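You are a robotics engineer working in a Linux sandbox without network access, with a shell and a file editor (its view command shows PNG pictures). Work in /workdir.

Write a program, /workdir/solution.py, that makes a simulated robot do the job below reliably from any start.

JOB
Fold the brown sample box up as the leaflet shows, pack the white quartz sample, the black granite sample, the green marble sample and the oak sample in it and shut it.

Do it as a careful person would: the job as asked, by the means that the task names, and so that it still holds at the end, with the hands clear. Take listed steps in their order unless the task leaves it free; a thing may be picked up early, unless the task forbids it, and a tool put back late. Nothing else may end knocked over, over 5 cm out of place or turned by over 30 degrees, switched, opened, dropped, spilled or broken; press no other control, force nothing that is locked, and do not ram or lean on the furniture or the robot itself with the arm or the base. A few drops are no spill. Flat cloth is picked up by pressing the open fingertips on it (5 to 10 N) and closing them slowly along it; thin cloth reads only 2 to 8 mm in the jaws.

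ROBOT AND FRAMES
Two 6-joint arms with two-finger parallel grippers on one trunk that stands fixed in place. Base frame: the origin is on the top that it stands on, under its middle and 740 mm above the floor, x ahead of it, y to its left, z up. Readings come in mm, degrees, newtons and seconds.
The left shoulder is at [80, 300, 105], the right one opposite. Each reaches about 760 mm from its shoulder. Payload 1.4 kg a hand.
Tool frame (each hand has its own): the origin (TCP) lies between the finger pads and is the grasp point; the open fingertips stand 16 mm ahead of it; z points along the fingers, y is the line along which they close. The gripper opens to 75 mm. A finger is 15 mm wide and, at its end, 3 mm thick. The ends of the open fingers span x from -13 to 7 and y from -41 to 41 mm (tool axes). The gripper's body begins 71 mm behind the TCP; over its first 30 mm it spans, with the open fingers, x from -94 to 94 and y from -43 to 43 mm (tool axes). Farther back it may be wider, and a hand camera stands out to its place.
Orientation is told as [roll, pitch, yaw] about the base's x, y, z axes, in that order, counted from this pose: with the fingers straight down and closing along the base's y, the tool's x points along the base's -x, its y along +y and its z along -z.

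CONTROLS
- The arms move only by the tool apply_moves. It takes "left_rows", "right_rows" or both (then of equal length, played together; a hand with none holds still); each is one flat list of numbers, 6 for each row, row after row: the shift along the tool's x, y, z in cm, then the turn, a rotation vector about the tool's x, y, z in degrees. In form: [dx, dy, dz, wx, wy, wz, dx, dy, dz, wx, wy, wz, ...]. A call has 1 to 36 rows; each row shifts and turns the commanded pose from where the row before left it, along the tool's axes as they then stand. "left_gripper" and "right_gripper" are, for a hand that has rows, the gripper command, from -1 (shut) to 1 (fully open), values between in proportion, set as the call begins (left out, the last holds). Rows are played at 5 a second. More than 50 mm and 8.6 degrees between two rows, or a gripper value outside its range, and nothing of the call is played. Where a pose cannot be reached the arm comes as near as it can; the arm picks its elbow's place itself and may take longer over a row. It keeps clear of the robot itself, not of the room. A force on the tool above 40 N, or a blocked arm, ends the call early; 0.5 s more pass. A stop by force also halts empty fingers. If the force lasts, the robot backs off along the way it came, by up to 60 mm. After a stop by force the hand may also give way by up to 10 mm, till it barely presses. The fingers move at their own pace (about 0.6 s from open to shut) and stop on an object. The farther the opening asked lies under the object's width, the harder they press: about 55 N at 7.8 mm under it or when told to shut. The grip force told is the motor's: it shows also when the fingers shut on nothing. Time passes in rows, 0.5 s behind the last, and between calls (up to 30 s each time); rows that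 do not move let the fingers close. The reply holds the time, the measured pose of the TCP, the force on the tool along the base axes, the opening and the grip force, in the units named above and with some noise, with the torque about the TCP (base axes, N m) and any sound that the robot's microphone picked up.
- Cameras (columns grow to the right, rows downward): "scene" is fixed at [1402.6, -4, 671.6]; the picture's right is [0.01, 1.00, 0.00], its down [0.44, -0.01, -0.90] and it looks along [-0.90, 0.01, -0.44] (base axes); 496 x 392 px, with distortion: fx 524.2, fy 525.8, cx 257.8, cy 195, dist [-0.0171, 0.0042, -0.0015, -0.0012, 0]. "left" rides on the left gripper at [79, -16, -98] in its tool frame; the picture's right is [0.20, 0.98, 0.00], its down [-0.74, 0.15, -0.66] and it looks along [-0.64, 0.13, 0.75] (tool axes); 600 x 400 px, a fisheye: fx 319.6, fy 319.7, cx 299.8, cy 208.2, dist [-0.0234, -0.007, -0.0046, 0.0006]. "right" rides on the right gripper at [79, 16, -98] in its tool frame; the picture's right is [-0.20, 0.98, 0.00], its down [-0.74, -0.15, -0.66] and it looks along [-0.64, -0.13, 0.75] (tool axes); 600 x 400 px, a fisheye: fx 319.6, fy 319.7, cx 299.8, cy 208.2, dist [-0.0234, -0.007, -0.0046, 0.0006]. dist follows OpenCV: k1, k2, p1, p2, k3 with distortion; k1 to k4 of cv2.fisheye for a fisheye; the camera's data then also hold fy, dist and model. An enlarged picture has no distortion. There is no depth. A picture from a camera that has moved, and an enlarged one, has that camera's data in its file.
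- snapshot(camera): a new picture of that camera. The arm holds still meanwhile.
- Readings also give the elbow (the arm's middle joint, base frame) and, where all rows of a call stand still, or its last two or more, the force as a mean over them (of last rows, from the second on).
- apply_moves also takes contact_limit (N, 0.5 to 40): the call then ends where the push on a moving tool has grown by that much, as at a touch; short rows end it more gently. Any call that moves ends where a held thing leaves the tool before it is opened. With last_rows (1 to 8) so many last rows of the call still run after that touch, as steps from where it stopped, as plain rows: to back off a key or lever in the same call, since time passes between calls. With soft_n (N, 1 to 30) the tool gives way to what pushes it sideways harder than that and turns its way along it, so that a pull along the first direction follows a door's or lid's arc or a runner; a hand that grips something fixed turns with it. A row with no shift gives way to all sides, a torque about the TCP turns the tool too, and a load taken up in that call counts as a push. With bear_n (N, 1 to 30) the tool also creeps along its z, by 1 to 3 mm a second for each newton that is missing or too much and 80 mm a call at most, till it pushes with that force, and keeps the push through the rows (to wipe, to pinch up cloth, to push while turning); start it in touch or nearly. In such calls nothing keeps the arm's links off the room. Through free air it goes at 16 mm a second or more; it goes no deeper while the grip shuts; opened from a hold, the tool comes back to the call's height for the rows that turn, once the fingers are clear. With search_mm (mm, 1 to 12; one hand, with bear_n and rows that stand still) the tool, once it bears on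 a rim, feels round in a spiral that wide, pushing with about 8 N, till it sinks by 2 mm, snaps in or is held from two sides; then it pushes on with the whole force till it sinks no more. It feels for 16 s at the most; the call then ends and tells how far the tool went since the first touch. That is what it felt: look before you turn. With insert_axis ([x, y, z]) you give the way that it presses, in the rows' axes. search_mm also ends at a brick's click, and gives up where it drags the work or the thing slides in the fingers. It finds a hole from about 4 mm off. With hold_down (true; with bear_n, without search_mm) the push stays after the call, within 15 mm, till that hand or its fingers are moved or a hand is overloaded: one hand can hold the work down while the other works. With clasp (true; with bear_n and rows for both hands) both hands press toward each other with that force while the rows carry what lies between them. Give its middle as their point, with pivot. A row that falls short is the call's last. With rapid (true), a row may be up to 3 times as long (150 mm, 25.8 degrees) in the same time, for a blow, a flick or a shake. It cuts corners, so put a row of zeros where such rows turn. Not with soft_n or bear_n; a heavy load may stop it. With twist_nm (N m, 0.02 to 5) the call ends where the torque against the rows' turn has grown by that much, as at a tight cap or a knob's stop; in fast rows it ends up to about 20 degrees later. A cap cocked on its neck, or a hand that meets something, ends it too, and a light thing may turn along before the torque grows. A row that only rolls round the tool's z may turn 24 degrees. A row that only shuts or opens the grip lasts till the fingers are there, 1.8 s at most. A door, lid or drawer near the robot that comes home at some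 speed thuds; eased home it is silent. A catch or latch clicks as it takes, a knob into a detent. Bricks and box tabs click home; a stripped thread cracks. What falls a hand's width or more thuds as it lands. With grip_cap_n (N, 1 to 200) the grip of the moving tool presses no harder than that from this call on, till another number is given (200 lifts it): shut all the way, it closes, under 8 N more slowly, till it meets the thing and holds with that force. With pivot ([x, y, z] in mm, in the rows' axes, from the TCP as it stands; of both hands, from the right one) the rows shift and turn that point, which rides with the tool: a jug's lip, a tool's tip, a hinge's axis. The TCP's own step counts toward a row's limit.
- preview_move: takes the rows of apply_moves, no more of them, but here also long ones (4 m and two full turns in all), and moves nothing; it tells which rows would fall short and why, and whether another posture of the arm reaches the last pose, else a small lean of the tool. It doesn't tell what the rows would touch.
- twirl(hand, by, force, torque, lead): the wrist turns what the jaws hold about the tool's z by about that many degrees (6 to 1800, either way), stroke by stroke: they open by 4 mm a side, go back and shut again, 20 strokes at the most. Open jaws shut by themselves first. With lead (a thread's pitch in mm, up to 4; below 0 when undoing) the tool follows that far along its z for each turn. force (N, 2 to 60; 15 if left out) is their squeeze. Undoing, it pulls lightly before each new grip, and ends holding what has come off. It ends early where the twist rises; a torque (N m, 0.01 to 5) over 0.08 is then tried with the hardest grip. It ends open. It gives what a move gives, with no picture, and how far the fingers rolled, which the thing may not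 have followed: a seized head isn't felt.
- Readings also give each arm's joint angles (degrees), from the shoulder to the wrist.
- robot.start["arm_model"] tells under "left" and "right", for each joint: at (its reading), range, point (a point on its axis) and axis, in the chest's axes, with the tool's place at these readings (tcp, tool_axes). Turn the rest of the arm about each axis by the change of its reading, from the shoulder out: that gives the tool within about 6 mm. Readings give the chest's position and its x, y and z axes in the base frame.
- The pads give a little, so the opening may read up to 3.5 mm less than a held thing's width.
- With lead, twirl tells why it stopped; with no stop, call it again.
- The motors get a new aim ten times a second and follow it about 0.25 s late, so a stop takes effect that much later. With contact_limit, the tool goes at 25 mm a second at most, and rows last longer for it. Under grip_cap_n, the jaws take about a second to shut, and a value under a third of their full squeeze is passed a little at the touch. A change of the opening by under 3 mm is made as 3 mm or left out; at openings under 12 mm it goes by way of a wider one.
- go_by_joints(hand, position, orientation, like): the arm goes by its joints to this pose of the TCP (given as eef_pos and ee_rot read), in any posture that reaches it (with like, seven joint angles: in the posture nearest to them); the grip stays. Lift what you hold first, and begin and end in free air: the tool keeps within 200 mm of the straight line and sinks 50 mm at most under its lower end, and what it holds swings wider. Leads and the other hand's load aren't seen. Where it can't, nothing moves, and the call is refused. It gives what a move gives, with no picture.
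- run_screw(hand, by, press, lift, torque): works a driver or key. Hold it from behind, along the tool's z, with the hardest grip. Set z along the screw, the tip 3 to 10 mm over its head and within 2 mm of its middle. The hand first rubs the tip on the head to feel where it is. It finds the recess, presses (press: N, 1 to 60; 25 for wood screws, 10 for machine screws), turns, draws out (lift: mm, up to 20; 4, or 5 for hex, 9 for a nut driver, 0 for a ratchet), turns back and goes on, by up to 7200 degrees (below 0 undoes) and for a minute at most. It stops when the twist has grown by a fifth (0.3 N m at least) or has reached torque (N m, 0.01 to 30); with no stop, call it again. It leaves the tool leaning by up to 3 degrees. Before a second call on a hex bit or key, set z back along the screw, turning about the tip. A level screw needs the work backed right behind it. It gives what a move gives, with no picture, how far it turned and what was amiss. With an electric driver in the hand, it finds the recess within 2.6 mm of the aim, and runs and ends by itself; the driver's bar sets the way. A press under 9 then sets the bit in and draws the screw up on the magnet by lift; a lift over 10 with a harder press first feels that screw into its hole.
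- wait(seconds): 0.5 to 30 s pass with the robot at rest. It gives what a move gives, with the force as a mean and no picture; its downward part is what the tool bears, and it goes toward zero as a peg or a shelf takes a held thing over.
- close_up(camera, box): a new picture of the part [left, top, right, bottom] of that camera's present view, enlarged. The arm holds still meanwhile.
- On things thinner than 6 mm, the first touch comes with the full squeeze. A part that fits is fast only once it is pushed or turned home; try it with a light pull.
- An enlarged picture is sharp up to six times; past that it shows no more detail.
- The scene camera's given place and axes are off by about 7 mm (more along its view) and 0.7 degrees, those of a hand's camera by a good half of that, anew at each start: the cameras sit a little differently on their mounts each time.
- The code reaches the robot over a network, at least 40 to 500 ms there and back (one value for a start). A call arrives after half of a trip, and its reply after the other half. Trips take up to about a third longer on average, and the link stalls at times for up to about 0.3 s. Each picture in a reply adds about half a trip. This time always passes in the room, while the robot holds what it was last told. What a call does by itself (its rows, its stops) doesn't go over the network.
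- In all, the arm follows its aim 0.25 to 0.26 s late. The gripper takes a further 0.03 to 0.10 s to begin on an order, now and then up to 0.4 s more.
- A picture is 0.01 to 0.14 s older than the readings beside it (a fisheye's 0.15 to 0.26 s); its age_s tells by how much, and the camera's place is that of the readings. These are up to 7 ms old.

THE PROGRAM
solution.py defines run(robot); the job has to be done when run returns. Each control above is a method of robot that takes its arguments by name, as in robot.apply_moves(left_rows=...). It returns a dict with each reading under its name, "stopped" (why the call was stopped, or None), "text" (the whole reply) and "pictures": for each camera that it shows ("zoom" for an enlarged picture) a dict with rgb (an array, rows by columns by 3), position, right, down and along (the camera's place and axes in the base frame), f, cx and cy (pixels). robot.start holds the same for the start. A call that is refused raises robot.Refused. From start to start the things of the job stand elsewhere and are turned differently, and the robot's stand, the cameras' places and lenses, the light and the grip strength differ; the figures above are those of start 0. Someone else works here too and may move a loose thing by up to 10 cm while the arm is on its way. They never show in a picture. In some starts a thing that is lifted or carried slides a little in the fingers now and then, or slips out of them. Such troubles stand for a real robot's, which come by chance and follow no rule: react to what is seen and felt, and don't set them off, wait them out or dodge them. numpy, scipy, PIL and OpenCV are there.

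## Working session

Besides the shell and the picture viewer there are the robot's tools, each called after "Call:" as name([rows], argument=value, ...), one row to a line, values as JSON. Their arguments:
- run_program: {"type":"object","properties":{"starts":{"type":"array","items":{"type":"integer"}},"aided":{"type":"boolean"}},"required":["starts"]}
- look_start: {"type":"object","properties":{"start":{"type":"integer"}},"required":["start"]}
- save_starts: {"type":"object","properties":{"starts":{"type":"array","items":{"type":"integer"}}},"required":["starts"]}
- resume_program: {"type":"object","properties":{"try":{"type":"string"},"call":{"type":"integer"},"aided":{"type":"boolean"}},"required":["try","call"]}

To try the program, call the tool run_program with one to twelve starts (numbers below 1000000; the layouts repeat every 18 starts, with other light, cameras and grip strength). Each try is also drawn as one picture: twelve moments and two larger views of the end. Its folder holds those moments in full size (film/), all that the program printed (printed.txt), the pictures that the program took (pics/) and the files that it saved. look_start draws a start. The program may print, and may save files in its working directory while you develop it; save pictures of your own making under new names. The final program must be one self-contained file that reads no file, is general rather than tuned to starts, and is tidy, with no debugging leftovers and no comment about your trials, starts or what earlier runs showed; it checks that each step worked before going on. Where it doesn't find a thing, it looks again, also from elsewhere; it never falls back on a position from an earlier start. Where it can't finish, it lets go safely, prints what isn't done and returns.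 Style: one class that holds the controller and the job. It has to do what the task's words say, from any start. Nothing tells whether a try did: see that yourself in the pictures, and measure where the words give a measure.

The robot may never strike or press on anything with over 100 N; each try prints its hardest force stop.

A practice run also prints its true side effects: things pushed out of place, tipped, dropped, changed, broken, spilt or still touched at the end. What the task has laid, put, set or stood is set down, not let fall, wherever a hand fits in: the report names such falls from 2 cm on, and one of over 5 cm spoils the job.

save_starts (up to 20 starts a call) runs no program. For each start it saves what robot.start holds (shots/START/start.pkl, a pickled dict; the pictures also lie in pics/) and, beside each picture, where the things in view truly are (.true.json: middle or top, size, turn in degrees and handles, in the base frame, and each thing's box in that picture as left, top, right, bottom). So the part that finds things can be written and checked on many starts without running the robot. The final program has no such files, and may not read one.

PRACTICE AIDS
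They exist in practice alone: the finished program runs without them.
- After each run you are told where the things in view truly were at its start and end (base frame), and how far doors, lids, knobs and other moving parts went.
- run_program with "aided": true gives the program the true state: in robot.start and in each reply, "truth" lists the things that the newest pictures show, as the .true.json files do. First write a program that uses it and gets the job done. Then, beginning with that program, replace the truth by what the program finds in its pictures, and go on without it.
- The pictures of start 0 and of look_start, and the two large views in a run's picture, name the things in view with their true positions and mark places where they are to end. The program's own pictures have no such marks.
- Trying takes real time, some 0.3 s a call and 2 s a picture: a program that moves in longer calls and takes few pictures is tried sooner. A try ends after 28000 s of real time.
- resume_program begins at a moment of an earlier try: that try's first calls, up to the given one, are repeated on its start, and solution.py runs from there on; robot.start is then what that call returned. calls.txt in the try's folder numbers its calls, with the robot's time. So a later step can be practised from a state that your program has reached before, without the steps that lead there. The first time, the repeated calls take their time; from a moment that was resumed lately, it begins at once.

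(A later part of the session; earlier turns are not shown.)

```bash
cd /workdir; cat src/g_fold.py; cat dev/off.py dev/mock.py dev/y.py dev/s1.py dev/t_w2.py dev/logs.py
```

```text
    # -------------------------------------------------------------------------------- working on the box

    def work(self, *aims, mm=30., still=0):
        """Takes the working hand through aims in the box's frame, while the other one holds the box."""
        if self.rehearsal is not None:
            self.rehearsal += aims
            return
        ways = {self.worker: [self.in_room(aim._replace(tip=aim.tip + self.level * UP)) for aim in aims]}
        if self.holding:
            ways[OTHER[self.worker]] = [bearing(self.holding, aim.push) for aim in ways[self.worker]]
        self.move(ways, mm, still)

    def pause(self, seconds):
        if self.rehearsal is None:
            self.call('wait', seconds=seconds)

    def height_reached(self):
        return 0. if self.rehearsal is not None else self.pose(self.worker)[0][2] - self.level

    def land(self, aim):
        """Sets the working hand down on the table. Its heights then count from where it has felt the table."""
        self.work(raised(aim, 20), raised(aim, 8), raised(aim, 2), raised(aim, -5))
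        self.level = self.height_reached()

    def hold_lid(self, angle, force):
        if self.rehearsal is None:
            aim = self.in_room(behind_lid(0, 90, angle, push=-force * UP))
            self.holding = aim._replace(axes=self.holding.axes)

    # -------------------------------------------------------------------------------- the manoeuvres
    # They are written in the box's frame. A style is one way to hold the hand for them.

    def riding(self, aim, goal):
        """The aims of a hand that rides along with the box to a goal."""
        axes, origin = frame_of(self.place)
        way = self.place + shift_to(goal, self.place) * np.linspace(0, 1, 11)[:, None]
        aims = carried(carried(aim, *frame_of(way)), axes.T, -origin @ axes)._replace(jaws=np.full(len(way), aim.jaws))
        return [picked(aims, index) for index in range(len(way))]

    def arrive(self, goal):
        if self.rehearsal is None:
            self.place = np.array(goal)
            self.doubt_place(8, 5)

    def drag(self, goal, y, heading, lean):
        """Slides the blank over the table with two fingertips pressed on it."""
        touch = Aim(np.array([0, y, CARD]), tool(heading, lean, heading + 180), 60.)
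        way = self.riding(touch, goal)
        self.work(raised(touch, 75))
        self.work(raised(touch, 20), raised(touch, 6), touch, touch._replace(push=-9 * UP))
        self.work(*[b._replace(push=3 * (b.tip - a.tip) / (length(b.tip - a.tip) + .5) - 9 * UP) for a, b in zip(way, way[1:])], mm=12)
        self.work(way[-1], raised(way[-1], 10), raised(way[-1], 75))
        self.arrive(goal)

    def carry(self, goal, way, lean):
        """Slides the box over the table by its front wall."""
        aims = self.riding(on_front(way, lean), goal)
        self.work(raised(aims[0], 50)._replace(jaws=36))
        self.work(aims[0]._replace(jaws=36), mm=15)
        self.work(aims[0], still=3)
        self.work(*aims[1:], mm=15)
        self.work(aims[-1]._replace(jaws=36), still=2)
        self.work(raised(aims[-1], 50)._replace(jaws=36))
        self.arrive(goal)

    def pry_up(self, at, force, stiffness):
        """Bends a flat strip up by the friction of a pad on its edge, so that a fingertip gets under it."""
        self.work(at(WALL + 7, 65, 40, 4.5))
        self.land(at(WALL + 7, 0, 40, 4.5))
        self.work(at(WALL + 7, 0, 40, 4.5, (0, -3)), at(WALL - 2, 0, 40, 4.5, (-7, -4)), at(WALL - 4, 0, 40, 4.5, (-force, -6)))
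        for angle in (17, 37):
            self.work(swept(at, WALL - 4, angle, 4.5 - angle / 3, force, min(5.3, angle * stiffness)), mm=4)
        self.work(at(WALL - 4, 13, 40, 0, (-3, 0)), at(WALL + 7, 13, 40, 4.5), mm=8)

    def get_under(self, at):
        self.work(at(WALL + 7, -3, 40, 10), mm=6)
        self.work(at(WALL + 7, 0, 40, 10, (0, -2)), at(WALL - 2, 0, 40, 10, (-6, -2)))

    def fold_side(self, sign, flip):
        at = across(sign * HALF * EX, sign * EX, flip)
        if self.angles[f'{NAME[sign]} side'] < 40:
            self.pry_up(at, 15, .26)
            self.get_under(at)
            self.work(at(WALL - 4, 0, 40, 10, (-11, -2)))
            for angle, force in ((25, 11), (45, 8), (60, 5)):
                self.work(swept(at, WALL - 4, angle, 10 - angle / 6, force, 5.3), mm=4)
        else:
            self.work(at(45, 80, 16))
            self.work(at(45, 30, 16))
        self.work(at(13, 37, 16, 0, (-5, 0)), at(-10, 36, 16, 4, (-4, -1)), at(-29, 30, 16, 8, (-4.5, -2)), mm=6)
        self.pause(8)
        self.work(at(-26, 40, 16, 8), at(20, 60, 16, 4), at(30, 80, 16))

    def fold_ear(self, sign, end, flip):
        """Sweeps an ear round with one finger, then pinches it toward its side wall, which sets its crease."""
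        crease, out, on, axes = np.array([sign * HALF, end * EAR_CREASE, 30.]), sign * EX, end * EY, tool(90 * flip)
        lead, finger = 24 if axes[:, 0] @ on > 0 else 6, -np.sign(axes[:, 1] @ out)

        def at(x, y, jaws, push=ZERO):
            return by_finger(crease + out * x + on * (y + lead), axes, jaws, finger, push)

        def round_at(angle):
            c, s = cos_sin(angle)
            return at(12 - 40 * s, 36 * c + 1.5, 55, -1.5 * (out * c + on * s) * np.clip(angle / 30, 0, 1))

        first = min(self.angles[f'{NAME[sign]} {END[end]} ear'] - 32, 40)
        self.work(raised(round_at(first), 50))
        self.work(*map(round_at, np.linspace(first, 135, 12)), mm=10)
        self.work(at(-22, -38, 24), mm=10, still=2)
        if end > 0:
            self.work(at(-5, -40, 8)._replace(jaws=5), mm=10, still=5)
        self.work(at(-26, -25, 45), raised(at(-26, -25, 45), 50), mm=12)

    def raise_front(self, flip):
        strip, wall = across((TOP_CREASE + INNER_CREASE) / 2 * EY, -EY, flip), across(-HALF * EY, -EY, flip)
        self.pry_up(strip, 13, .133)
        self.get_under(strip)
        for angle, force, lift in ((15, 5, 2.2), (30, 4, 2.2), (50, 2.5, 1.5), (70, 1.5, 1.5), (100, 0, 1.5)):
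            self.work(swept(wall, 92, angle, 10 - angle / 10, force, lift), mm=8)
        self.work(wall(70, 85, 40), wall(80, 100, 40), mm=15)

    def lock_front(self, flip):
        """Rolls the wall's top over the ears, pinches the inner wall against the front wall and presses its tabs home."""
        at = across(-HALF * EY + 12 * tool(90 * flip - 90)[:, 0], -EY, flip)

        def inner(far, high, jaws=46, push=(0, 0)):
            return at(far, high, jaws, 0, push, -1)

        for _ in range(4):
            self.work(inner(80, 100))
            self.work(inner(78, 55), inner(45, 65, push=(-1, .5)), mm=15)
            self.work(inner(5, 80, push=(-2, 0)), inner(-12, 76, push=(-2, -1)), inner(-25, 65, push=(-2, -2)),
                      inner(-34, 53, push=(-1, -4)), mm=6)
            self.work(inner(-36, 44, push=(0, -6)), inner(-27, 42, push=(1, -7)), inner(-36, 38, push=(0, -7)),
                      inner(-27, 36, push=(1, -7)), inner(-35, 30, push=(1, -6)), mm=5)
            if self.height_reached() < 39:
                break
            self.work(inner(-25, 60), inner(0, 100), mm=15)
        else:
            return
        self.work(inner(-35, 24, push=(1, -5)), mm=5)
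        self.work(inner(-29, 16, 32, (0, -3)), inner(-29, 4, 32, (0, -3)), inner(-29, 8, 32), mm=5)
        for jaws in (26, 22, 19, 16, 12):
            self.work(at(2, 8, jaws), still=2)
        self.work(at(10, 8, 30), still=2)
        self.work(at(10, 80, 30), mm=15)
        top = Aim(np.array([0, -72., WALL]), tool(90 * flip - 90))
        self.work(raised(top, 32), still=2)
        self.work(raised(top, 8), top, mm=8)
        for force in (6, 12, 19):
            self.work(top._replace(push=-force * UP))
        self.work(raised(top, 5), raised(top, 45))

    def raise_back(self, way, lean):
        """Tips the box back by its front wall. That creases the back wall, which then holds the lid up."""
        self.work(raised(on_front(way, lean, 36), 50))
        self.work(on_front(way, lean, 36), mm=15)
        self.work(on_front(way, lean), still=3)
        self.work(*[raised(on_front(way, lean, tilt=tilt), -3) for tilt in range(10, 91, 10)], mm=12)
        self.pause(8)
        self.work(*[raised(on_front(way, lean, tilt=tilt), -1) for tilt in range(75, -1, -15)], mm=15)
        self.work(on_front(way, lean, 36), still=2)
        self.work(raised(on_front(way, lean, 36), 50))

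    def roll_wing(self, sign, slant):
        """Takes a wing of the raised lid between the fingers and rolls it up."""
        back, lid = self.angles['back wall'], self.angles['lid']
        high, (c_slant, s_slant) = max(back, 44 - lid), cos_sin(slant)

        def at(back, angle, jaws=0., twist=0.):
            (origin, along, inward), (c, s) = on_lid(back, lid), cos_sin(angle)
            out = sign * EX * c + inward * s
            return Aim(origin + along * (226 - LID_CREASE) + sign * WING_CREASE * EX + 23 * out,
                       fingers(-along * c_slant - out * s_slant, -out), jaws, ZERO, -sign * twist * along)

        first = np.clip(self.angles[f'{NAME[sign]} lid wing'], 0, 60)
        self.work(drawn_back(at(back, first, 40), 55))
        self.work(at(back, first, 40), mm=15)
        self.work(at(back, first), still=3)
        self.work(at(high, first), *[at(high, angle, twist=.15) for angle in np.linspace(first, 130, 7)[1:]])
        self.pause(3)
        self.work(at(high, 110), at(high, 90), at(back, 76))
        self.work(at(back, 76, 24), still=2)
        self.work(drawn_back(at(back, 76, 24), 55))

    def roll_flap(self, way, slant):
        """Rolls the lid's flap up. It is left short of square: its spring is what keeps the lid shut."""
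        back, lid, (c_slant, s_slant) = self.angles['back wall'], self.angles['lid'], cos_sin(slant)

        def at(back, angle, jaws=0., twist=0.):
            (origin, along, inward), (c, s) = on_lid(back, lid), cos_sin(angle)
            out = along * c + inward * s
            return Aim(origin + along * (FLAP_CREASE - LID_CREASE) + 14 * out - 5 * way * EX,
                       fingers(-out * c_slant - way * EX * s_slant, -way * EX), jaws, ZERO, twist * EX)

        first = np.clip(self.angles['lid flap'], 0, 45)
        self.work(drawn_back(at(back, first, 40), 55))
        self.work(at(back, first, 40), mm=15)
        self.work(at(back, first), still=3)
        self.work(*[at(back + t * (4 - lid - back), first + t * (112 - first), twist=.15) for t in np.linspace(0, 1, 9)[1:]], mm=15)
        self.pause(8)
        self.work(at(9 - lid, 85), at(20 - lid, 65))
        self.work(at(20 - lid, 60, 44), still=2)
        self.work(drawn_back(at(24 - lid, 58, 44), 55))

    def press_wing(self, sign, heading, lean):
        """Presses a wing flat onto the lid, so that it springs back to a little more than square."""
        axes = tool(heading, lean, 90 - 90 * sign)

        def at(far, high, push=ZERO):
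            return Aim(np.array([sign * (WING_CREASE + far), 205, high]), axes, 0., push)

        self.work(at(40, 75))
        self.work(at(40, 22))
        self.work(at(10, 25, -sign * EX), at(-5, 27, -2 * sign * EX), at(-20, 22, -2 * sign * EX - 2 * UP), at(-27, 7, -6 * UP), mm=7)
        self.pause(2)
        self.work(at(-15, 30), at(10, 75), mm=12)

    def put_in(self, slot, heading, lean):
        held = Aim(np.array([*slot, CARD + GRIP_HEIGHT]), tool(heading, lean, heading + 180))
        self.work(raised(held, 62))
        self.work(raised(held, 22), raised(held, 8), raised(held, 3), raised(held, -1.5), mm=15)
        self.work(held._replace(jaws=54), still=2)
        self.work(raised(held, 70)._replace(jaws=54))

    def shut_lid(self, heading, toward_front, x):
        """Bends the flap in while the other hand, which holds the lid ajar, lowers it."""
        axes = tool(heading, 50, toward_front)

        def at(lid, angle, far, force=0., off=0.):
            (origin, along, inward), (c, s) = on_lid(90, lid), cos_sin(angle)
            out, into = along * c + inward * s, inward * c - along * s
            return Aim(origin + along * (FLAP_CREASE - LID_CREASE) + far * out - (4 + off) * into + x * EX, axes, 0., force * into)

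        self.work(at(70, 60, 28, off=25))
        self.work(at(70, 60, 28), at(70, 80, 28, 2), at(70, 106, 28, 3.5), mm=8)
        self.hold_lid(78, 2)
        self.work(at(78, 104, 22, 4), mm=6)
        self.hold_lid(80, 2)
        self.work(at(78, 104, 16, off=30), mm=10)
        self.hold_lid(86, 3)
        self.work(raised(drawn_back(at(78, 104, 16, off=30), 30), 20))

    def press_lid(self, flip):
        """Presses with one finger on the lid and one on the front wall, which leaves the lid flush."""
        at = across(-HALF * EY, -EY, flip)
        self.work(at(-2, 100, 24))
        self.work(at(-2, 62, 24), at(-2, WALL + 3, 24), at(-2, WALL + 1, 24, 0, (0, -5)), mm=8)
        self.work(at(-2, 60, 24), at(-2, 100, 24))
# offline: load src, truth maps
import sys,glob,pickle,time; sys.path.insert(0,'/workdir/dev')
from util import truth as _truth
exec(compile(''.join(open(f).read() for f in sorted(glob.glob('/workdir/src/[a-x]_*.py'))),'src','exec'))
np.set_printoptions(precision=1,suppress=True,linewidth=200)
class R0: pass
def packer(n):
    r=R0(); r.start=pickle.load(open(f'/workdir/shots/{n%18}/start.pkl','rb')); d=BoxPacker(r); d.rehearsal=None; d.angles={k:0. for k in CREASES}; return d
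def rect(t,size=None):
    B,o=frame_of([*t['centre'][:2],t['yaw']]); p=(CELLS-o)@B; s=size or t['size']; return (abs(p[...,0])<s[0]/2)&(abs(p[...,1])<s[1]/2)
def truth_map(d,n,free=False):
    T=_truth(n); b=T['brown sample box']; d.place=np.array([*b['centre'][:2],b['yaw']]); d.T=T
    c=TRAYS.get(n)
    if 'blue sample tray' not in T: T['blue sample tray']=dict(centre=c[:2],yaw=c[2],size=(180,200))
    t=T['blue sample tray']; B,o=frame_of([*t['centre'][:2],t['yaw']])
    d.samples={k:np.array([*(o+B@p)[:2],t['yaw']+y,4]) for k,p,y in (('white quartz',(-39,48,0),-4),('black granite',(40,-48,0),-4),('green marble',(40,48,0),4),('oak',(-39,-48,0),-3))}
    tall=rect(T['box leaflet']) if n in(5,13) else CELLS[...,0]>9999
    thing=tall|rect(T['blue sample tray']) if not free else CELLS[...,0]>9999
    void=(CELLS@toward(-50)>410) if n not in(5,13) and not free else CELLS[...,0]<-90
    d.to_tall,d.to_thing,d.to_void=distances_to(tall&(not free)),distances_to(thing),distances_to(void)
def plans(d,steps):
    out=[]; a=dict(d.angles)
    for s in steps:
        out.append(d.rehearse(s,a)); a={**a,**{k:v[0] for k,v in s.result.items()}}
    return out,a
TRAYS={3:(492,-5,45),2:(425,118,-127),4:(511,129,-11),6:(354,201,-172),7:(387,206,148),8:(462,63,143)}
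from logs import load,sheet
def shots_of(d,L):
    out=[]
    for e in L:
        d.reading=e['reading']; out.append(d.shot_of(e['tag'].split()[-1],e['pic']))
    return out
def overlay(d,shot,state=None,sc=1):
    im=shot.picture['rgb'].copy(); im[shot.clear==0]=im[shot.clear==0]//2+np.array([0,60,0],np.uint8)
< truncated lines 285-373 >
...f=200):
        if s.rehearsal is not None: return
        B,b=frame_of(s.place); c=s.scene; d=b+B@P-c['position']; z=d@c['along']; u=c['cx']+c['f']*(d@c['right'])/z; v=c['cy']+c['f']*(d@c['down'])/z; k=half*c['f']/z
        return s.call('close_up',camera='scene',box=[float(max(0,u-k)),float(max(0,v-k*.79)),float(min(496,u+k)),float(min(392,v+k*.79))])
    def rep(s,tag,*hands):
        if s.rehearsal is not None: return
        b=s.things['box']; B,o=frame_of(s.place)
        ab=lambda k:''.join(w[0] for w in k.split()).upper() if k not in('lid','lid flap') else k[-4:].strip()
        f=lambda v:','.join(f'{x:.0f}' for x in v)
        print(f"{tag:7s}",*[f"{h[0]} {f((s.pose(h)[0]-o)@B)} e{f((s.pose(h)[0]-s.aim[h].tip)@B)} F{f(s.felt(h)@B)} op{s.jaws(h):.0f} |" for h in hands or [s.worker]],' '.join(f"{ab(k)}={v['now']:.0f}" for k,v in s.things.items() if 'now' in v and abs(v['now'])>1.5 and ab(k) not in s.hide),'|',*[int(v) for v in b['centre']],int(b['yaw']),b['tilt'],s.heard); s.heard=''
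    def presses(s,points,force=12,leans=(0,25,40)):
        H=stacked([Aim(np.array([*p,2.]),tool(hd,ln,to),0.,-force*UP) for p in points for hd in range(0,360,45) for ln in leans for to in range(0,360,45 if ln else 360)])
        return s.clear(H)
    def clear(s,H,first=None):
        local=BULK[FIRST_WRIST+4:,1:4]; m=H.tip[:,None]+local@np.swapaxes(H.axes,1,2)
        ok=gap_to_box(m,RADII[FIRST_WRIST+4:],s.angles,[k for k in PANELS if k!='floor' and (s.angles[k]>15 or k in('lid',))])>4
        return Aim(*(f[ok] for f in H))
    def choose(s,script,styles,holds,hands=HANDS,place=None):
        out=[]
        for st in styles:
            aims=s.rehearse(script,st)
            for h in hands: out.append((*s.room_for(s.place if place is None else place,h,aims,holds),h,st,aims))
        return max(out,key=lambda o:o[0])
    def do(s,script,styles,holds=None,hands=HANDS,rest=True):
        room,hold,h,st,aims=s.choose(script,styles,holds,hands); print('DO',script.__name__,h,st,'room %.0f'%room); s.worker=h; g=OTHER[h]
        if room<-15: raise SystemExit
        if hold is not None:
            a=s.in_room(hold); s.lasthold=hold.tip,hold.axes[:,2]; BoxPacker.travel(s,{g:raised(a,90),h:s.in_room(Aim(*(f[0] for f in aims)))}); s.move({g:[raised(a,8)]}); s.move({g:[raised(a,-5)]},mm=5)
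            s.holding=a._replace(tip=s.pose(g)[0]); s.move({g:[s.holding]})
        else: s.travel(h,s.in_room(Aim(*(f[0] for f in aims))))
        script(**st)
        if hold is not None:
            a=s.holding; s.holding=None; s.move({g:[raised(a,0),raised(a,70)]})
        if rest: s.rest()
        s.look()
    def fold_ear(s,sx,sy,flip,first=-30,shut=24,wait=0):
        crease=np.array([sx*HALF,sy*EAR_CREASE,30.]); out,on=sx*EX,sy*EY; axes=tool(90*flip)
        lead=24 if axes[:,0]@on>0 else 6; finger=-np.sign(axes[:,1]@out)
        A=lambda x,y,jaws,push=ZERO:by_finger(crease+out*x+on*(y+lead),axes,jaws,finger,push)
        def arc(th): c,n=cos_sin(th); return A(12-40*n,36*c+1.5,55,-1.5*(out*c+on*n)*np.clip(th/30,0,1))
        s.work(raised(arc(first),50)); s.work(*[arc(t) for t in range(first,136,15)],mm=10); s.rep('sweep')
        s.work(A(-22,-38,24),mm=10,still=2); s.rep('pinch')
        if shut<24: s.work(A(-5,-40,8)._replace(jaws=shut),mm=10,still=3); s.rep('pinch')
        if wait: s.pause(wait)
        s.work(A(-26,-25,45),raised(A(-26,-25,45),50),mm=12); s.rep('off')
    def wall_grip(s,way,lean,jaws=0.,tilt=0.,lift=0.,X=15):
        T=turn_by(-tilt*EX); hinge=np.array([0,HALF,0.])
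        return Aim(hinge+T@(np.array([X*way,-73,22])-hinge)+lift*UP,T@tool(90+90*way,lean,90-90*way),jaws)
    def raise_back(s,way,lean,most=90):
        G=lambda *a,**k:s.wall_grip(way,lean,*a,**k)
        s.work(raised(G(36),50)); s.work(G(36),mm=15); s.work(G(),still=3); s.rep('grip')
        for a,b in ((0,20),(20,45),(45,most)):
            s.work(*[G(0,t,-3) for t in np.linspace(a,b,4)[1:]],mm=15); s.rep('tilt')
        s.pause(8)
        s.work(*[G(0,t,-1) for t in np.linspace(most,0,7)[1:]],mm=15); s.rep('down')
        s.work(G(36),still=2); s.work(raised(G(36),50)); s.rep('off')
    def shift_box(s,way,lean,to):
        G=lambda *a,**k:s.wall_grip(way,lean,*a,**k)
        s.work(raised(G(36),50)); s.work(G(36),mm=15); s.work(G(),still=3)
        B,o=frame_of(s.place)
        def at(a,t): return carried(carried(a,*frame_of(s.place+t*(np.array(to)-s.place))),B.T,-o@B)
        s.work(*[at(G(lift=1),t) for t in np.linspace(0,1,7)[1:]],mm=15); s.rep('slid')
        s.work(at(G(36),1),still=2); s.work(raised(at(G(36),1),50))
    def lid_frame(s,be,la):
        c,n=cos_sin(be); o=np.array([0,HALF+WALL*c,1.5+WALL*n]); c,n=cos_sin(be+la); return o,np.array([0,c,n]),np.array([0,-n,c])
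    def fold_wing(s,sx,rise,tau=30,end=148,wait=8):
        be,la=s.angles['back wall'],s.angles['lid']; ct,st=cos_sin(tau)
        def P(be,th,jaws=0.,e=23,back=0,T=0):
            o,S,N=s.lid_frame(be,la); c,n=cos_sin(th); w=sx*EX*c+N*n
            return drawn_back(Aim(o+S*(226-LID_CREASE)+sx*EX*WING_CREASE+w*e,fingers(-S*ct-w*st,-w),jaws),back)._replace(twist=-sx*S*T)
        s.work(P(be,0,40,back=55)); s.work(P(be,0,40),mm=15); s.rep('at'); s.work(P(be,0),still=3); s.rep('grip')
        up=max(be,rise-la)
        s.work(P(up,0),mm=10)
        for a,b in ((0,90),(90,130),(130,end)):
            s.work(*[P(up,t,T=.15) for t in np.linspace(a,b,5)[1:]]); s.rep('roll')
        s.pause(wait); s.rep('held'); s.zoom()
        s.work(*[P(up,t) for t in np.linspace(end,92,4)[1:]],P(be,92)); s.work(P(be,92,24),still=2); s.rep('open')
        s.work(P(be,92,24,back=55)); s.rep('off')
    def fold_flap(s,way,tau,low=15,end=120,wait=8):
        be,la=s.angles['back wall'],s.angles['lid']; ct,st=cos_sin(tau)
        def P(be,ph,jaws=0.,back=0,T=0):
            o,S,N=s.lid_frame(be,la); c,n=cos_sin(ph); f=S*c+N*n
            return drawn_back(Aim(o+S*(FLAP_CREASE-LID_CREASE)+f*14-way*EX*5,fingers(-f*ct-way*EX*st,-way*EX),jaws),back)._replace(twist=EX*T)
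        s.work(P(be,0,40,back=55)); s.work(P(be,0,40),mm=15); s.rep('at'); s.work(P(be,0),still=3); s.rep('grip')
        for a,b in ((0,60),(60,95),(95,end)):
            s.work(*[P(be+(low-la-be)*t/end,t,T=.15) for t in np.linspace(a,b,5)[1:]]); s.rep('roll')
        s.pause(wait); s.rep('held'); s.zoom()
        s.work(P(low-la+5,85),P(20-la,65)); s.work(P(20-la,60,44),still=2); s.rep('open')
        s.work(P(be-10,45,44,back=10),P(be,30,44,back=45)); s.rep('off')
    def pinch_flap(s,way,tau,shut=5,wait=4):
        be,la=s.angles['back wall'],s.angles['lid']; ct,st=cos_sin(tau); o,S,N=s.lid_frame(be,la)
        def P(d,jaws,mid,push=0): return Aim(o+S*(FLAP_CREASE-LID_CREASE+d)+N*mid,fingers(-S*ct-way*EX*st,-way*EX),jaws,-S*push)
        s.work(P(45,44,8)); s.work(P(10,44,8,1),P(-8,40,10,3)._replace(jaws=44),mm=10); s.rep('push')
        s.work(P(-30,34,13,3),mm=10); s.rep('push'); s.work(P(-32,8,3)._replace(jaws=shut),still=3,mm=8); s.rep('pinch')
        s.pause(wait); s.rep('held'); s.zoom()
        s.work(P(-32,50,18),still=1); s.work(P(45,50,18),mm=15); s.rep('off')
    def push_flap(s,head,lean,wait=5):
        be=s.angles['back wall']; R=tool(head,lean,90)
        def P(be,d,n,push=ZERO): o,S,N=s.lid_frame(be,0); return Aim(o+S*(FLAP_CREASE-LID_CREASE+d)+N*n,R,0.,push)
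        s.work(raised(P(be,42,22),45)); s.work(P(be,42,20)); s.work(P(be,15,21),P(be*.9,-5,25,-2*EY),mm=8); s.rep('push')
        s.work(P(be*.4,-14,24,-3*EY-UP),P(0,-20,19,-3*EY-2*UP),mm=10); s.rep('push')
        s.work(P(0,-25,8,-EY-5*UP),mm=6); s.rep('push'); s.pause(wait); s.rep('held'); s.zoom()
        s.work(P(0,-15,30),P(be*.6,10,40),raised(P(be,20,40),30),mm=12); s.rep('off')
    def pack(s,name,slot):
        t=s.things[name]; B,o=frame_of(s.place); out=[]
        for h,a,b,lean in product(HANDS,range(4),range(4),(0,12,24)):
            G=lambda p,hd,z,j:Aim(np.array([*p[:2],z]),tool(hd,lean,hd+180),j)
            pick=G(t['centre'],t['yaw']+90*a,9,64); put=G(slot,90*b,8,54)
            aims=stacked([pick,raised(pick,75),s.in_room(raised(put,75)),s.in_room(put)]); r,m,_=bulk(h,aims)
            g=gap_to_box((m-o)@B,RADII,s.angles,CREASES).min()
            out.append((min(3*r.min(),s.gap_to_things(m).min(),3*g,40)-lean/6,h,pick,put,a,b,lean,g))
        room,h,pick,put,*st=max(out,key=lambda o:o[0]); print('PACK',name,h,room,st); s.worker=h; s.rest(OTHER[h])
        s.travel(h,raised(pick,60)); s.move({h:[pick]},mm=15); s.move({h:[pick._replace(jaws=0)]},still=3); s.move({h:[raised(pick,75)._replace(jaws=0)]}); print(s.jaws(h))
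        s.travel(h,s.in_room(raised(put,75))._replace(jaws=0)); s.work(raised(put,8)._replace(jaws=0),mm=20); s.work(raised(put,-1.5)._replace(jaws=0),mm=5); s.rep('put')
        s.work(put,still=2); s.work(raised(put,75)); print((np.array(s.things[name]['centre'])-o)@B,s.things[name]['yaw']-s.place[2])
    def close(s,head,lean=45,d=122):
        be=s.angles['back wall']
        def P(be,la,n=-2,push=ZERO,d=d,ln=None):
            o,S,N=s.lid_frame(be,la); ln=np.interp(be+la,[100,170],[lean,10]) if ln is None else ln
            return Aim(np.maximum(o+S*d+N*n,[-999,-999,3]),tool(head,ln,90),0.,push)
        s.work(P(be,0,25,d=190)); s.work(P(be,0,-22,d=170),P(be,0,-14,d=140)); s.rep('under')
        s.work(P(max(be,15),0,-12,d=134),P(max(be,28),0,-12,d=128),P(45,0,-6),P(60,0),P(75,0),P(90,0),mm=20); s.rep('up')
        for a,b in ((0,30),(30,50),(50,65),(65,75),(75,83),(83,90)):
            s.work(*[P(90,t,push=-EY*t/90*(1+0)) for t in np.linspace(a,b,3)[1:]],mm=12); s.rep('shut')
            if s.rehearsal is None and s.felt(s.worker)[2]<-9: s.zoom((0,0,50),130); raise SystemExit
            if b in(65,75): s.zoom((0,0,50),130)
        for f in (5,12): s.work(P(90,90,push=-f*UP-2*EY)); s.rep('press')
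        s.zoom((0,0,50),130); s.mark('pressed')
        s.work(P(90,90),raised(P(90,90,ln=20),30),raised(P(90,90,d=100,ln=35),80),mm=10); s.rep('off'); s.pause(3); s.zoom((0,0,50),150); s.rep('later')
    def push_wing(s,sx,head,lean,wait=1):
        be=s.angles['back wall']; R=tool(head,lean,90)
        def P(be,d,n,push=ZERO): o,S,N=s.lid_frame(be,0); return Aim(o+S*(205-LID_CREASE)+sx*EX*(WING_CREASE+d)+N*n,R,0.,push)
        s.work(raised(P(be,25,24),45)); s.work(P(be,25,26)); s.work(P(be,-5,27,-2*sx*EX),P(0,-20,22,-2*sx*EX-2*UP),mm=8); s.rep('push')
        s.work(P(0,-26,10,-5*UP),mm=6); s.rep('push'); s.pause(wait)
        s.work(P(0,-15,30),P(be,10,50),raised(P(be,10,50),30),mm=12); s.rep('off')
WALL_STYLES=[dict(way=w,lean=l) for w in (1,-1) for l in (0,20,35,50)]

import pickle,zlib
CAMERA = {hand: np.array([82., -16. * SIDE[hand], -114.]) for hand in HANDS}
class S(BoxPacker):
    def __init__(s,robot):
        BoxPacker.__init__(s,robot); s.rehearsal=None; s.holding=None; s.obstacles=np.zeros((0,4)); s.things={}; s.log=[]
        s.angles={k:0 for k in CREASES}; s.truth(robot.start); b=s.things['box']; s.place=np.array([*b['centre'][:2],b['yaw']],float)
    def truth(s,r):
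        t=r.get('truth')
        if t:
            for x in (t['things'] if isinstance(t, dict) else t): s.things[x['name'].replace('brown sample box', '').strip() or 'box'] = x
    def keep(s,tag,r):
        s.truth(r); pic=dict(next(iter(r['pictures'].values()))); pic['rgb']=cv2.imencode('.png',pic['rgb'])[1].tobytes()
        s.log.append(dict(tag=tag,pic=pic,reading={k:v for k,v in s.reading.items() if k not in('pictures','truth')},things=dict(s.things)))
    def views(s,hand,point,turn):
        az=azimuth_of(point-FOOT[hand]); best=[]
        for lean,t,D in product((0,12,25,38),(turn,turn*.6,turn*.3),(260,230)):
            R=tool(az+t,lean,az+180); a=Aim(point-R@(CAMERA[hand]+D*np.array([-.42,0,.91])),R,75.)
            r,m,_=bulk(hand,a); best.append((min(r*3,s.gap_to_things(m),30)+abs(t)/10-lean/10+D/30-1000*(a.tip[2]<50),a))
        return max(best,key=lambda b:b[0])
def run(robot):
    d=S(robot); c=robot.start['pictures']['scene']
    P=np.array([(x,y,0) for x,y in ((-80,-100),(0,-480),(300,-480),(560,-100),(560,200),(0,300))])-c['position']
    z=P@c['along']; u=c['cx']+c['f']*(P@c['right'])/z; v=c['cy']+c['f']*(P@c['down'])/z
    box=[max(0,u.min()),max(0,v.min()),min(495,u.max()),min(391,v.max())]; print(box)
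    d.keep('scene',d.call('close_up',camera='scene',box=[float(b) for b in box]))
    for h in HANDS: d.resync(h)
    def high(h,az): az*=-SIDE[h]; return Aim(FOOT[h]*[1,1,0]+250*toward(az)+240*UP,tool(az,22,az+180),75.)
    for l,r in ((0,0),(55,-10),(-10,55)):
        d.move({'left':[high('left',l)],'right':[high('right',r)]},mm=40,still=1)
        for h,a in (('left',l),('right',r)):
            if a>=0: d.keep('survey '+h,d.call('snapshot',camera=h))
    d.move({'left':[high('left',-25)],'right':[high('right',-25)]},mm=40)
    B,o=frame_of(d.place)
    for h in HANDS:
        for p,t in (((0,20,0),0),((0,-30,0),70),((0,60,0),-70)):
            room,a=d.views(h,o+B@p,t); print(h,t,round(room),a.tip.round())
            if room<15: continue
            d.travel({h:a}); d.move({h:[a]}); d.keep('view '+h,d.call('snapshot',camera=h))
        d.travel({h:high(h,-25)})
    pickle.dump(d.log,open('log.pkl','wb'))
exec(open('/workdir/dev/off.py').read())
def mapim(d):
    im=np.full((*d.to_thing.shape,3),200,np.uint8); im[d.to_void<0]=40; im[d.to_thing<0]=(230,160,60); im[d.to_tall<0]=(220,40,40); im[d.tray]=(40,80,220)
    im=cv2.resize(im,None,fx=4,fy=4,interpolation=cv2.INTER_NEAREST)
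    def px(p): return (int((p[1]+805)*.4),int((p[0]+305)*.4))
    B,o=frame_of(d.place)
    for p in card_points(d.angles)[1]@B.T+o: cv2.circle(im,px(p),1,(0,0,0),-1)
    for k,t in d.TT.items():
        if k in('box leaflet','blue sample tray','red t-shirt'):
            B,o=frame_of([*t['centre'][:2],t['yaw']]); cv2.polylines(im,[np.array([px(o+B@[a*t['size'][0]/2,b*t['size'][1]/2,0]) for a,b in((1,1),(1,-1),(-1,-1),(-1,1))])],True,(0,160,0),2)
    return im[::-1,::-1]
ims=[]
for n in (0,3,5,7,9,13):
    d=packer(n); S0=[d.shot_of(h,d.reading['pictures'][h]) for h in HANDS]; L=load(f'060_start{n}'); S=shots_of(d,L); cal(d,L,S); d.TT=L[-1]['things']
    d.map_table(S0+S); ims.append(mapim(d)); print(n,d.tray_middle())
sheet(ims,3,1900)
import pickle,glob,cv2,numpy as np
def load(run):
    L=pickle.load(open(sorted(glob.glob(f'/workdir/runs/{run}/log.pkl'))[-1],'rb'))
    for e in L:
        if 'pic' in e: e['pic']['rgb']=cv2.imdecode(np.frombuffer(e['pic']['rgb'],np.uint8),1)
    return L
def sheet(ims,cols=3,W=1500,path='/workdir/pics/tmp.png'):
    w=W//cols; h=max(int(i.shape[0]*w/i.shape[1]) for i in ims); h=min(h,int(w*1.2)); S=np.zeros((h*((len(ims)+cols-1)//cols),w*cols,3),np.uint8)
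    for k,i in enumerate(ims):
        s=min(w/i.shape[1],h/i.shape[0]); i=cv2.resize(i,(int(i.shape[1]*s),int(i.shape[0]*s)),interpolation=cv2.INTER_AREA if s<1 else cv2.INTER_CUBIC)
        if i.ndim==2: i=np.dstack([i]*3)
        S[h*(k//cols):h*(k//cols)+i.shape[0],w*(k%cols):w*(k%cols)+i.shape[1]]=i
    cv2.imwrite(path,S[...,::-1])
```

```bash
cd /workdir; sed -n 28,80p dev/off.py; cat dev/mock.py; sed -i "s/t\['yaw'\]\]); cv2.polylines/t.get('yaw',0)]); cv2.polylines/" dev/t_w2.py dev/off.py; OMP_NUM_THREADS=1 python3 dev/t_w2.py
```

```text
def shots_of(d,L):
    out=[]
    for e in L:
        d.reading=e['reading']; out.append(d.shot_of(e['tag'].split()[-1],e['pic']))
    return out
def overlay(d,shot,state=None,sc=1):
    im=shot.picture['rgb'].copy(); im[shot.clear==0]=im[shot.clear==0]//2+np.array([0,60,0],np.uint8)
    im=cv2.resize(im,None,fx=sc,fy=sc,interpolation=cv2.INTER_CUBIC)
    l,w=d.sighting(shot,d.state() if state is None else state)
    for (u,v),k in zip(l.points[w>0],l.dark[w>0]): cv2.circle(im,(int(((u+.5)*sc-.5)*8),int(((v+.5)*sc-.5)*8)),6,(255,0,0) if k else (0,0,255),-1,shift=3)
    return im
def cal(d,L,S):
    b=L[0]['things']['box']; tp=np.array([*b['centre'][:2],b['yaw']],float)
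    for h in HANDS:
        m=mount_error([s for s in S if s.camera==h],75.2); d.mount[h]=ZERO if m is None else m
    d.place=tp
    for k in [5,8,6,9,0,7,10,3,4]:
        if k<len(S):
            f=d.aligned(S[k])
            if f.match>.2: d.take_in(f)
def mapim(d):
    im=np.full((*d.to_thing.shape,3),200,np.uint8); im[d.to_void<0]=40; im[d.to_thing<0]=(230,160,60); im[d.to_tall<0]=(220,40,40); im[d.tray]=(40,80,220)
    im=cv2.resize(im,None,fx=4,fy=4,interpolation=cv2.INTER_NEAREST)
    def px(p): return (int((p[1]+805)*.4),int((p[0]+305)*.4))
    B,o=frame_of(d.place)
    for p in card_points(d.angles)[1]@B.T+o: cv2.circle(im,px(p),1,(0,0,0),-1)
    for k,t in d.TT.items():
        if k in('box leaflet','blue sample tray','red t-shirt'):
            B,o=frame_of([*t['centre'][:2],t['yaw']]); cv2.polylines(im,[np.array([px(o+B@[a*t['size'][0]/2,b*t['size'][1]/2,0]) for a,b in((1,1),(1,-1),(-1,-1),(-1,1))])],True,(0,160,0),2)
    return im[::-1,::-1]
# dry run of solution.py on a perfect robot (no physics): mock.py [func] [start]
import sys,pickle,json,copy,numpy as np,os,io,contextlib
from scipy.spatial.transform import Rotation as Ro
sys.path.insert(0,'/workdir/dev'); from util import truth
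D=np.diag([-1.,1,-1])
class M:
    class Refused(Exception): pass
    def __init__(s,n):
        s.start=pickle.load(open(f'/workdir/shots/{n}/start.pkl','rb')); s.r={k:v for k,v in s.start.items() if k!='pictures'}; s.r['text']=''; s.r['stopped']=None
        s.start['truth']=list(truth(n).values()); s.pics=s.start['pictures']; s.n=n
    def out(s): s.r['time_s']+=1; return copy.deepcopy(s.r)
    def go_by_joints(s,hand,position,orientation): s.r[hand+'_eef_pos']=position; s.r[hand+'_ee_rot']=orientation; return s.out()
    def apply_moves(s,**k):
        for h in('left','right'):
            if h+'_gripper' in k: s.r[h+'_opening']=(k[h+'_gripper']+1)*37.5; assert h+'_rows' in k
            if h+'_rows' in k:
                p=np.array(s.r[h+'_eef_pos'],float); R=Ro.from_euler('xyz',s.r[h+'_ee_rot'],degrees=True).as_matrix()@D
                rows=np.reshape(k[h+'_rows'],(-1,6)); assert len(rows)<=36
                for w in rows:
                    assert np.linalg.norm(w[:3])<5 and np.linalg.norm(w[3:])<8.6
                    p=p+R@w[:3]*10; R=R@Ro.from_rotvec(np.radians(w[3:])).as_matrix()
                s.r[h+'_eef_pos']=list(p); s.r[h+'_ee_rot']=list(Ro.from_matrix(R@D).as_euler('xyz',degrees=True))
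        s.r['time_s']+=len(rows)/5
        return s.out()
    def wait(s,seconds): s.r['time_s']+=seconds; return s.out()
    def snapshot(s,camera): return dict(s.out(),pictures={camera:s.pics[camera]})
    def close_up(s,camera,box): return dict(s.out(),pictures={'zoom':s.pics[camera]})
os.makedirs('/tmp/mock',exist_ok=True); os.chdir('/tmp/mock')
g={}; exec(compile(open('/workdir/solution.py').read(),'solution.py','exec'),g)
g['MOCK']=True
for n in (eval('['+sys.argv[2]+']') if len(sys.argv)>2 else [6]):
    m=M(n); print('--- start',n)
    if g.get('STATE'):
        st=pickle.loads(bytes.fromhex(g['STATE']))
        for h,(p,R) in st['sent'].items(): m.go_by_joints(h,list(p-R@g['TIP']),list(Ro.from_matrix(R@D).as_euler('xyz',degrees=True)))
        m.start=m.out()
    g[sys.argv[1] if len(sys.argv)>1 else 'run'](m); print('time %.0f'%m.r['time_s'])
0 [466.5 208.7   0. ]Traceback (most recent call last):
  File "/workdir/dev/t_w2.py", line 15, in <module>
    d.map_table(S0+S); ims.append(mapim(d)); print(n,d.tray_middle())
                                  ~~~~~^^^
  File "/workdir/dev/t_w2.py", line 10, in mapim
    B,o=frame_of([*t['centre'][:2],t.get('yaw',0)]); cv2.polylines(im,[np.array([px(o+B@[a*t['size'][0]/2,b*t['size'][1]/2,0]) for a,b in((1,1),(1,-1),(-1,-1),(-1,1))])],True,(0,160,0),2)
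                                                                                           ~^^^^^^^^
KeyError: 'size'
```

```bash
cd /workdir; sed -i "s/if k in('box leaflet','blue sample tray','red t-shirt'):/if k in('box leaflet','blue sample tray') and 'size' in t:/" dev/t_w2.py dev/off.py; OMP_NUM_THREADS=1 python3 dev/t_w2.py
```

```text
0 [466.5 208.7   0. ]
3 [489.9  -0.    0. ]
5 [ 242.2 -259.2    0. ]
7 [382.  207.5   0. ]
9 [512.5  72.3   0. ]
13 [ 276.7 -421.1    0. ]
```

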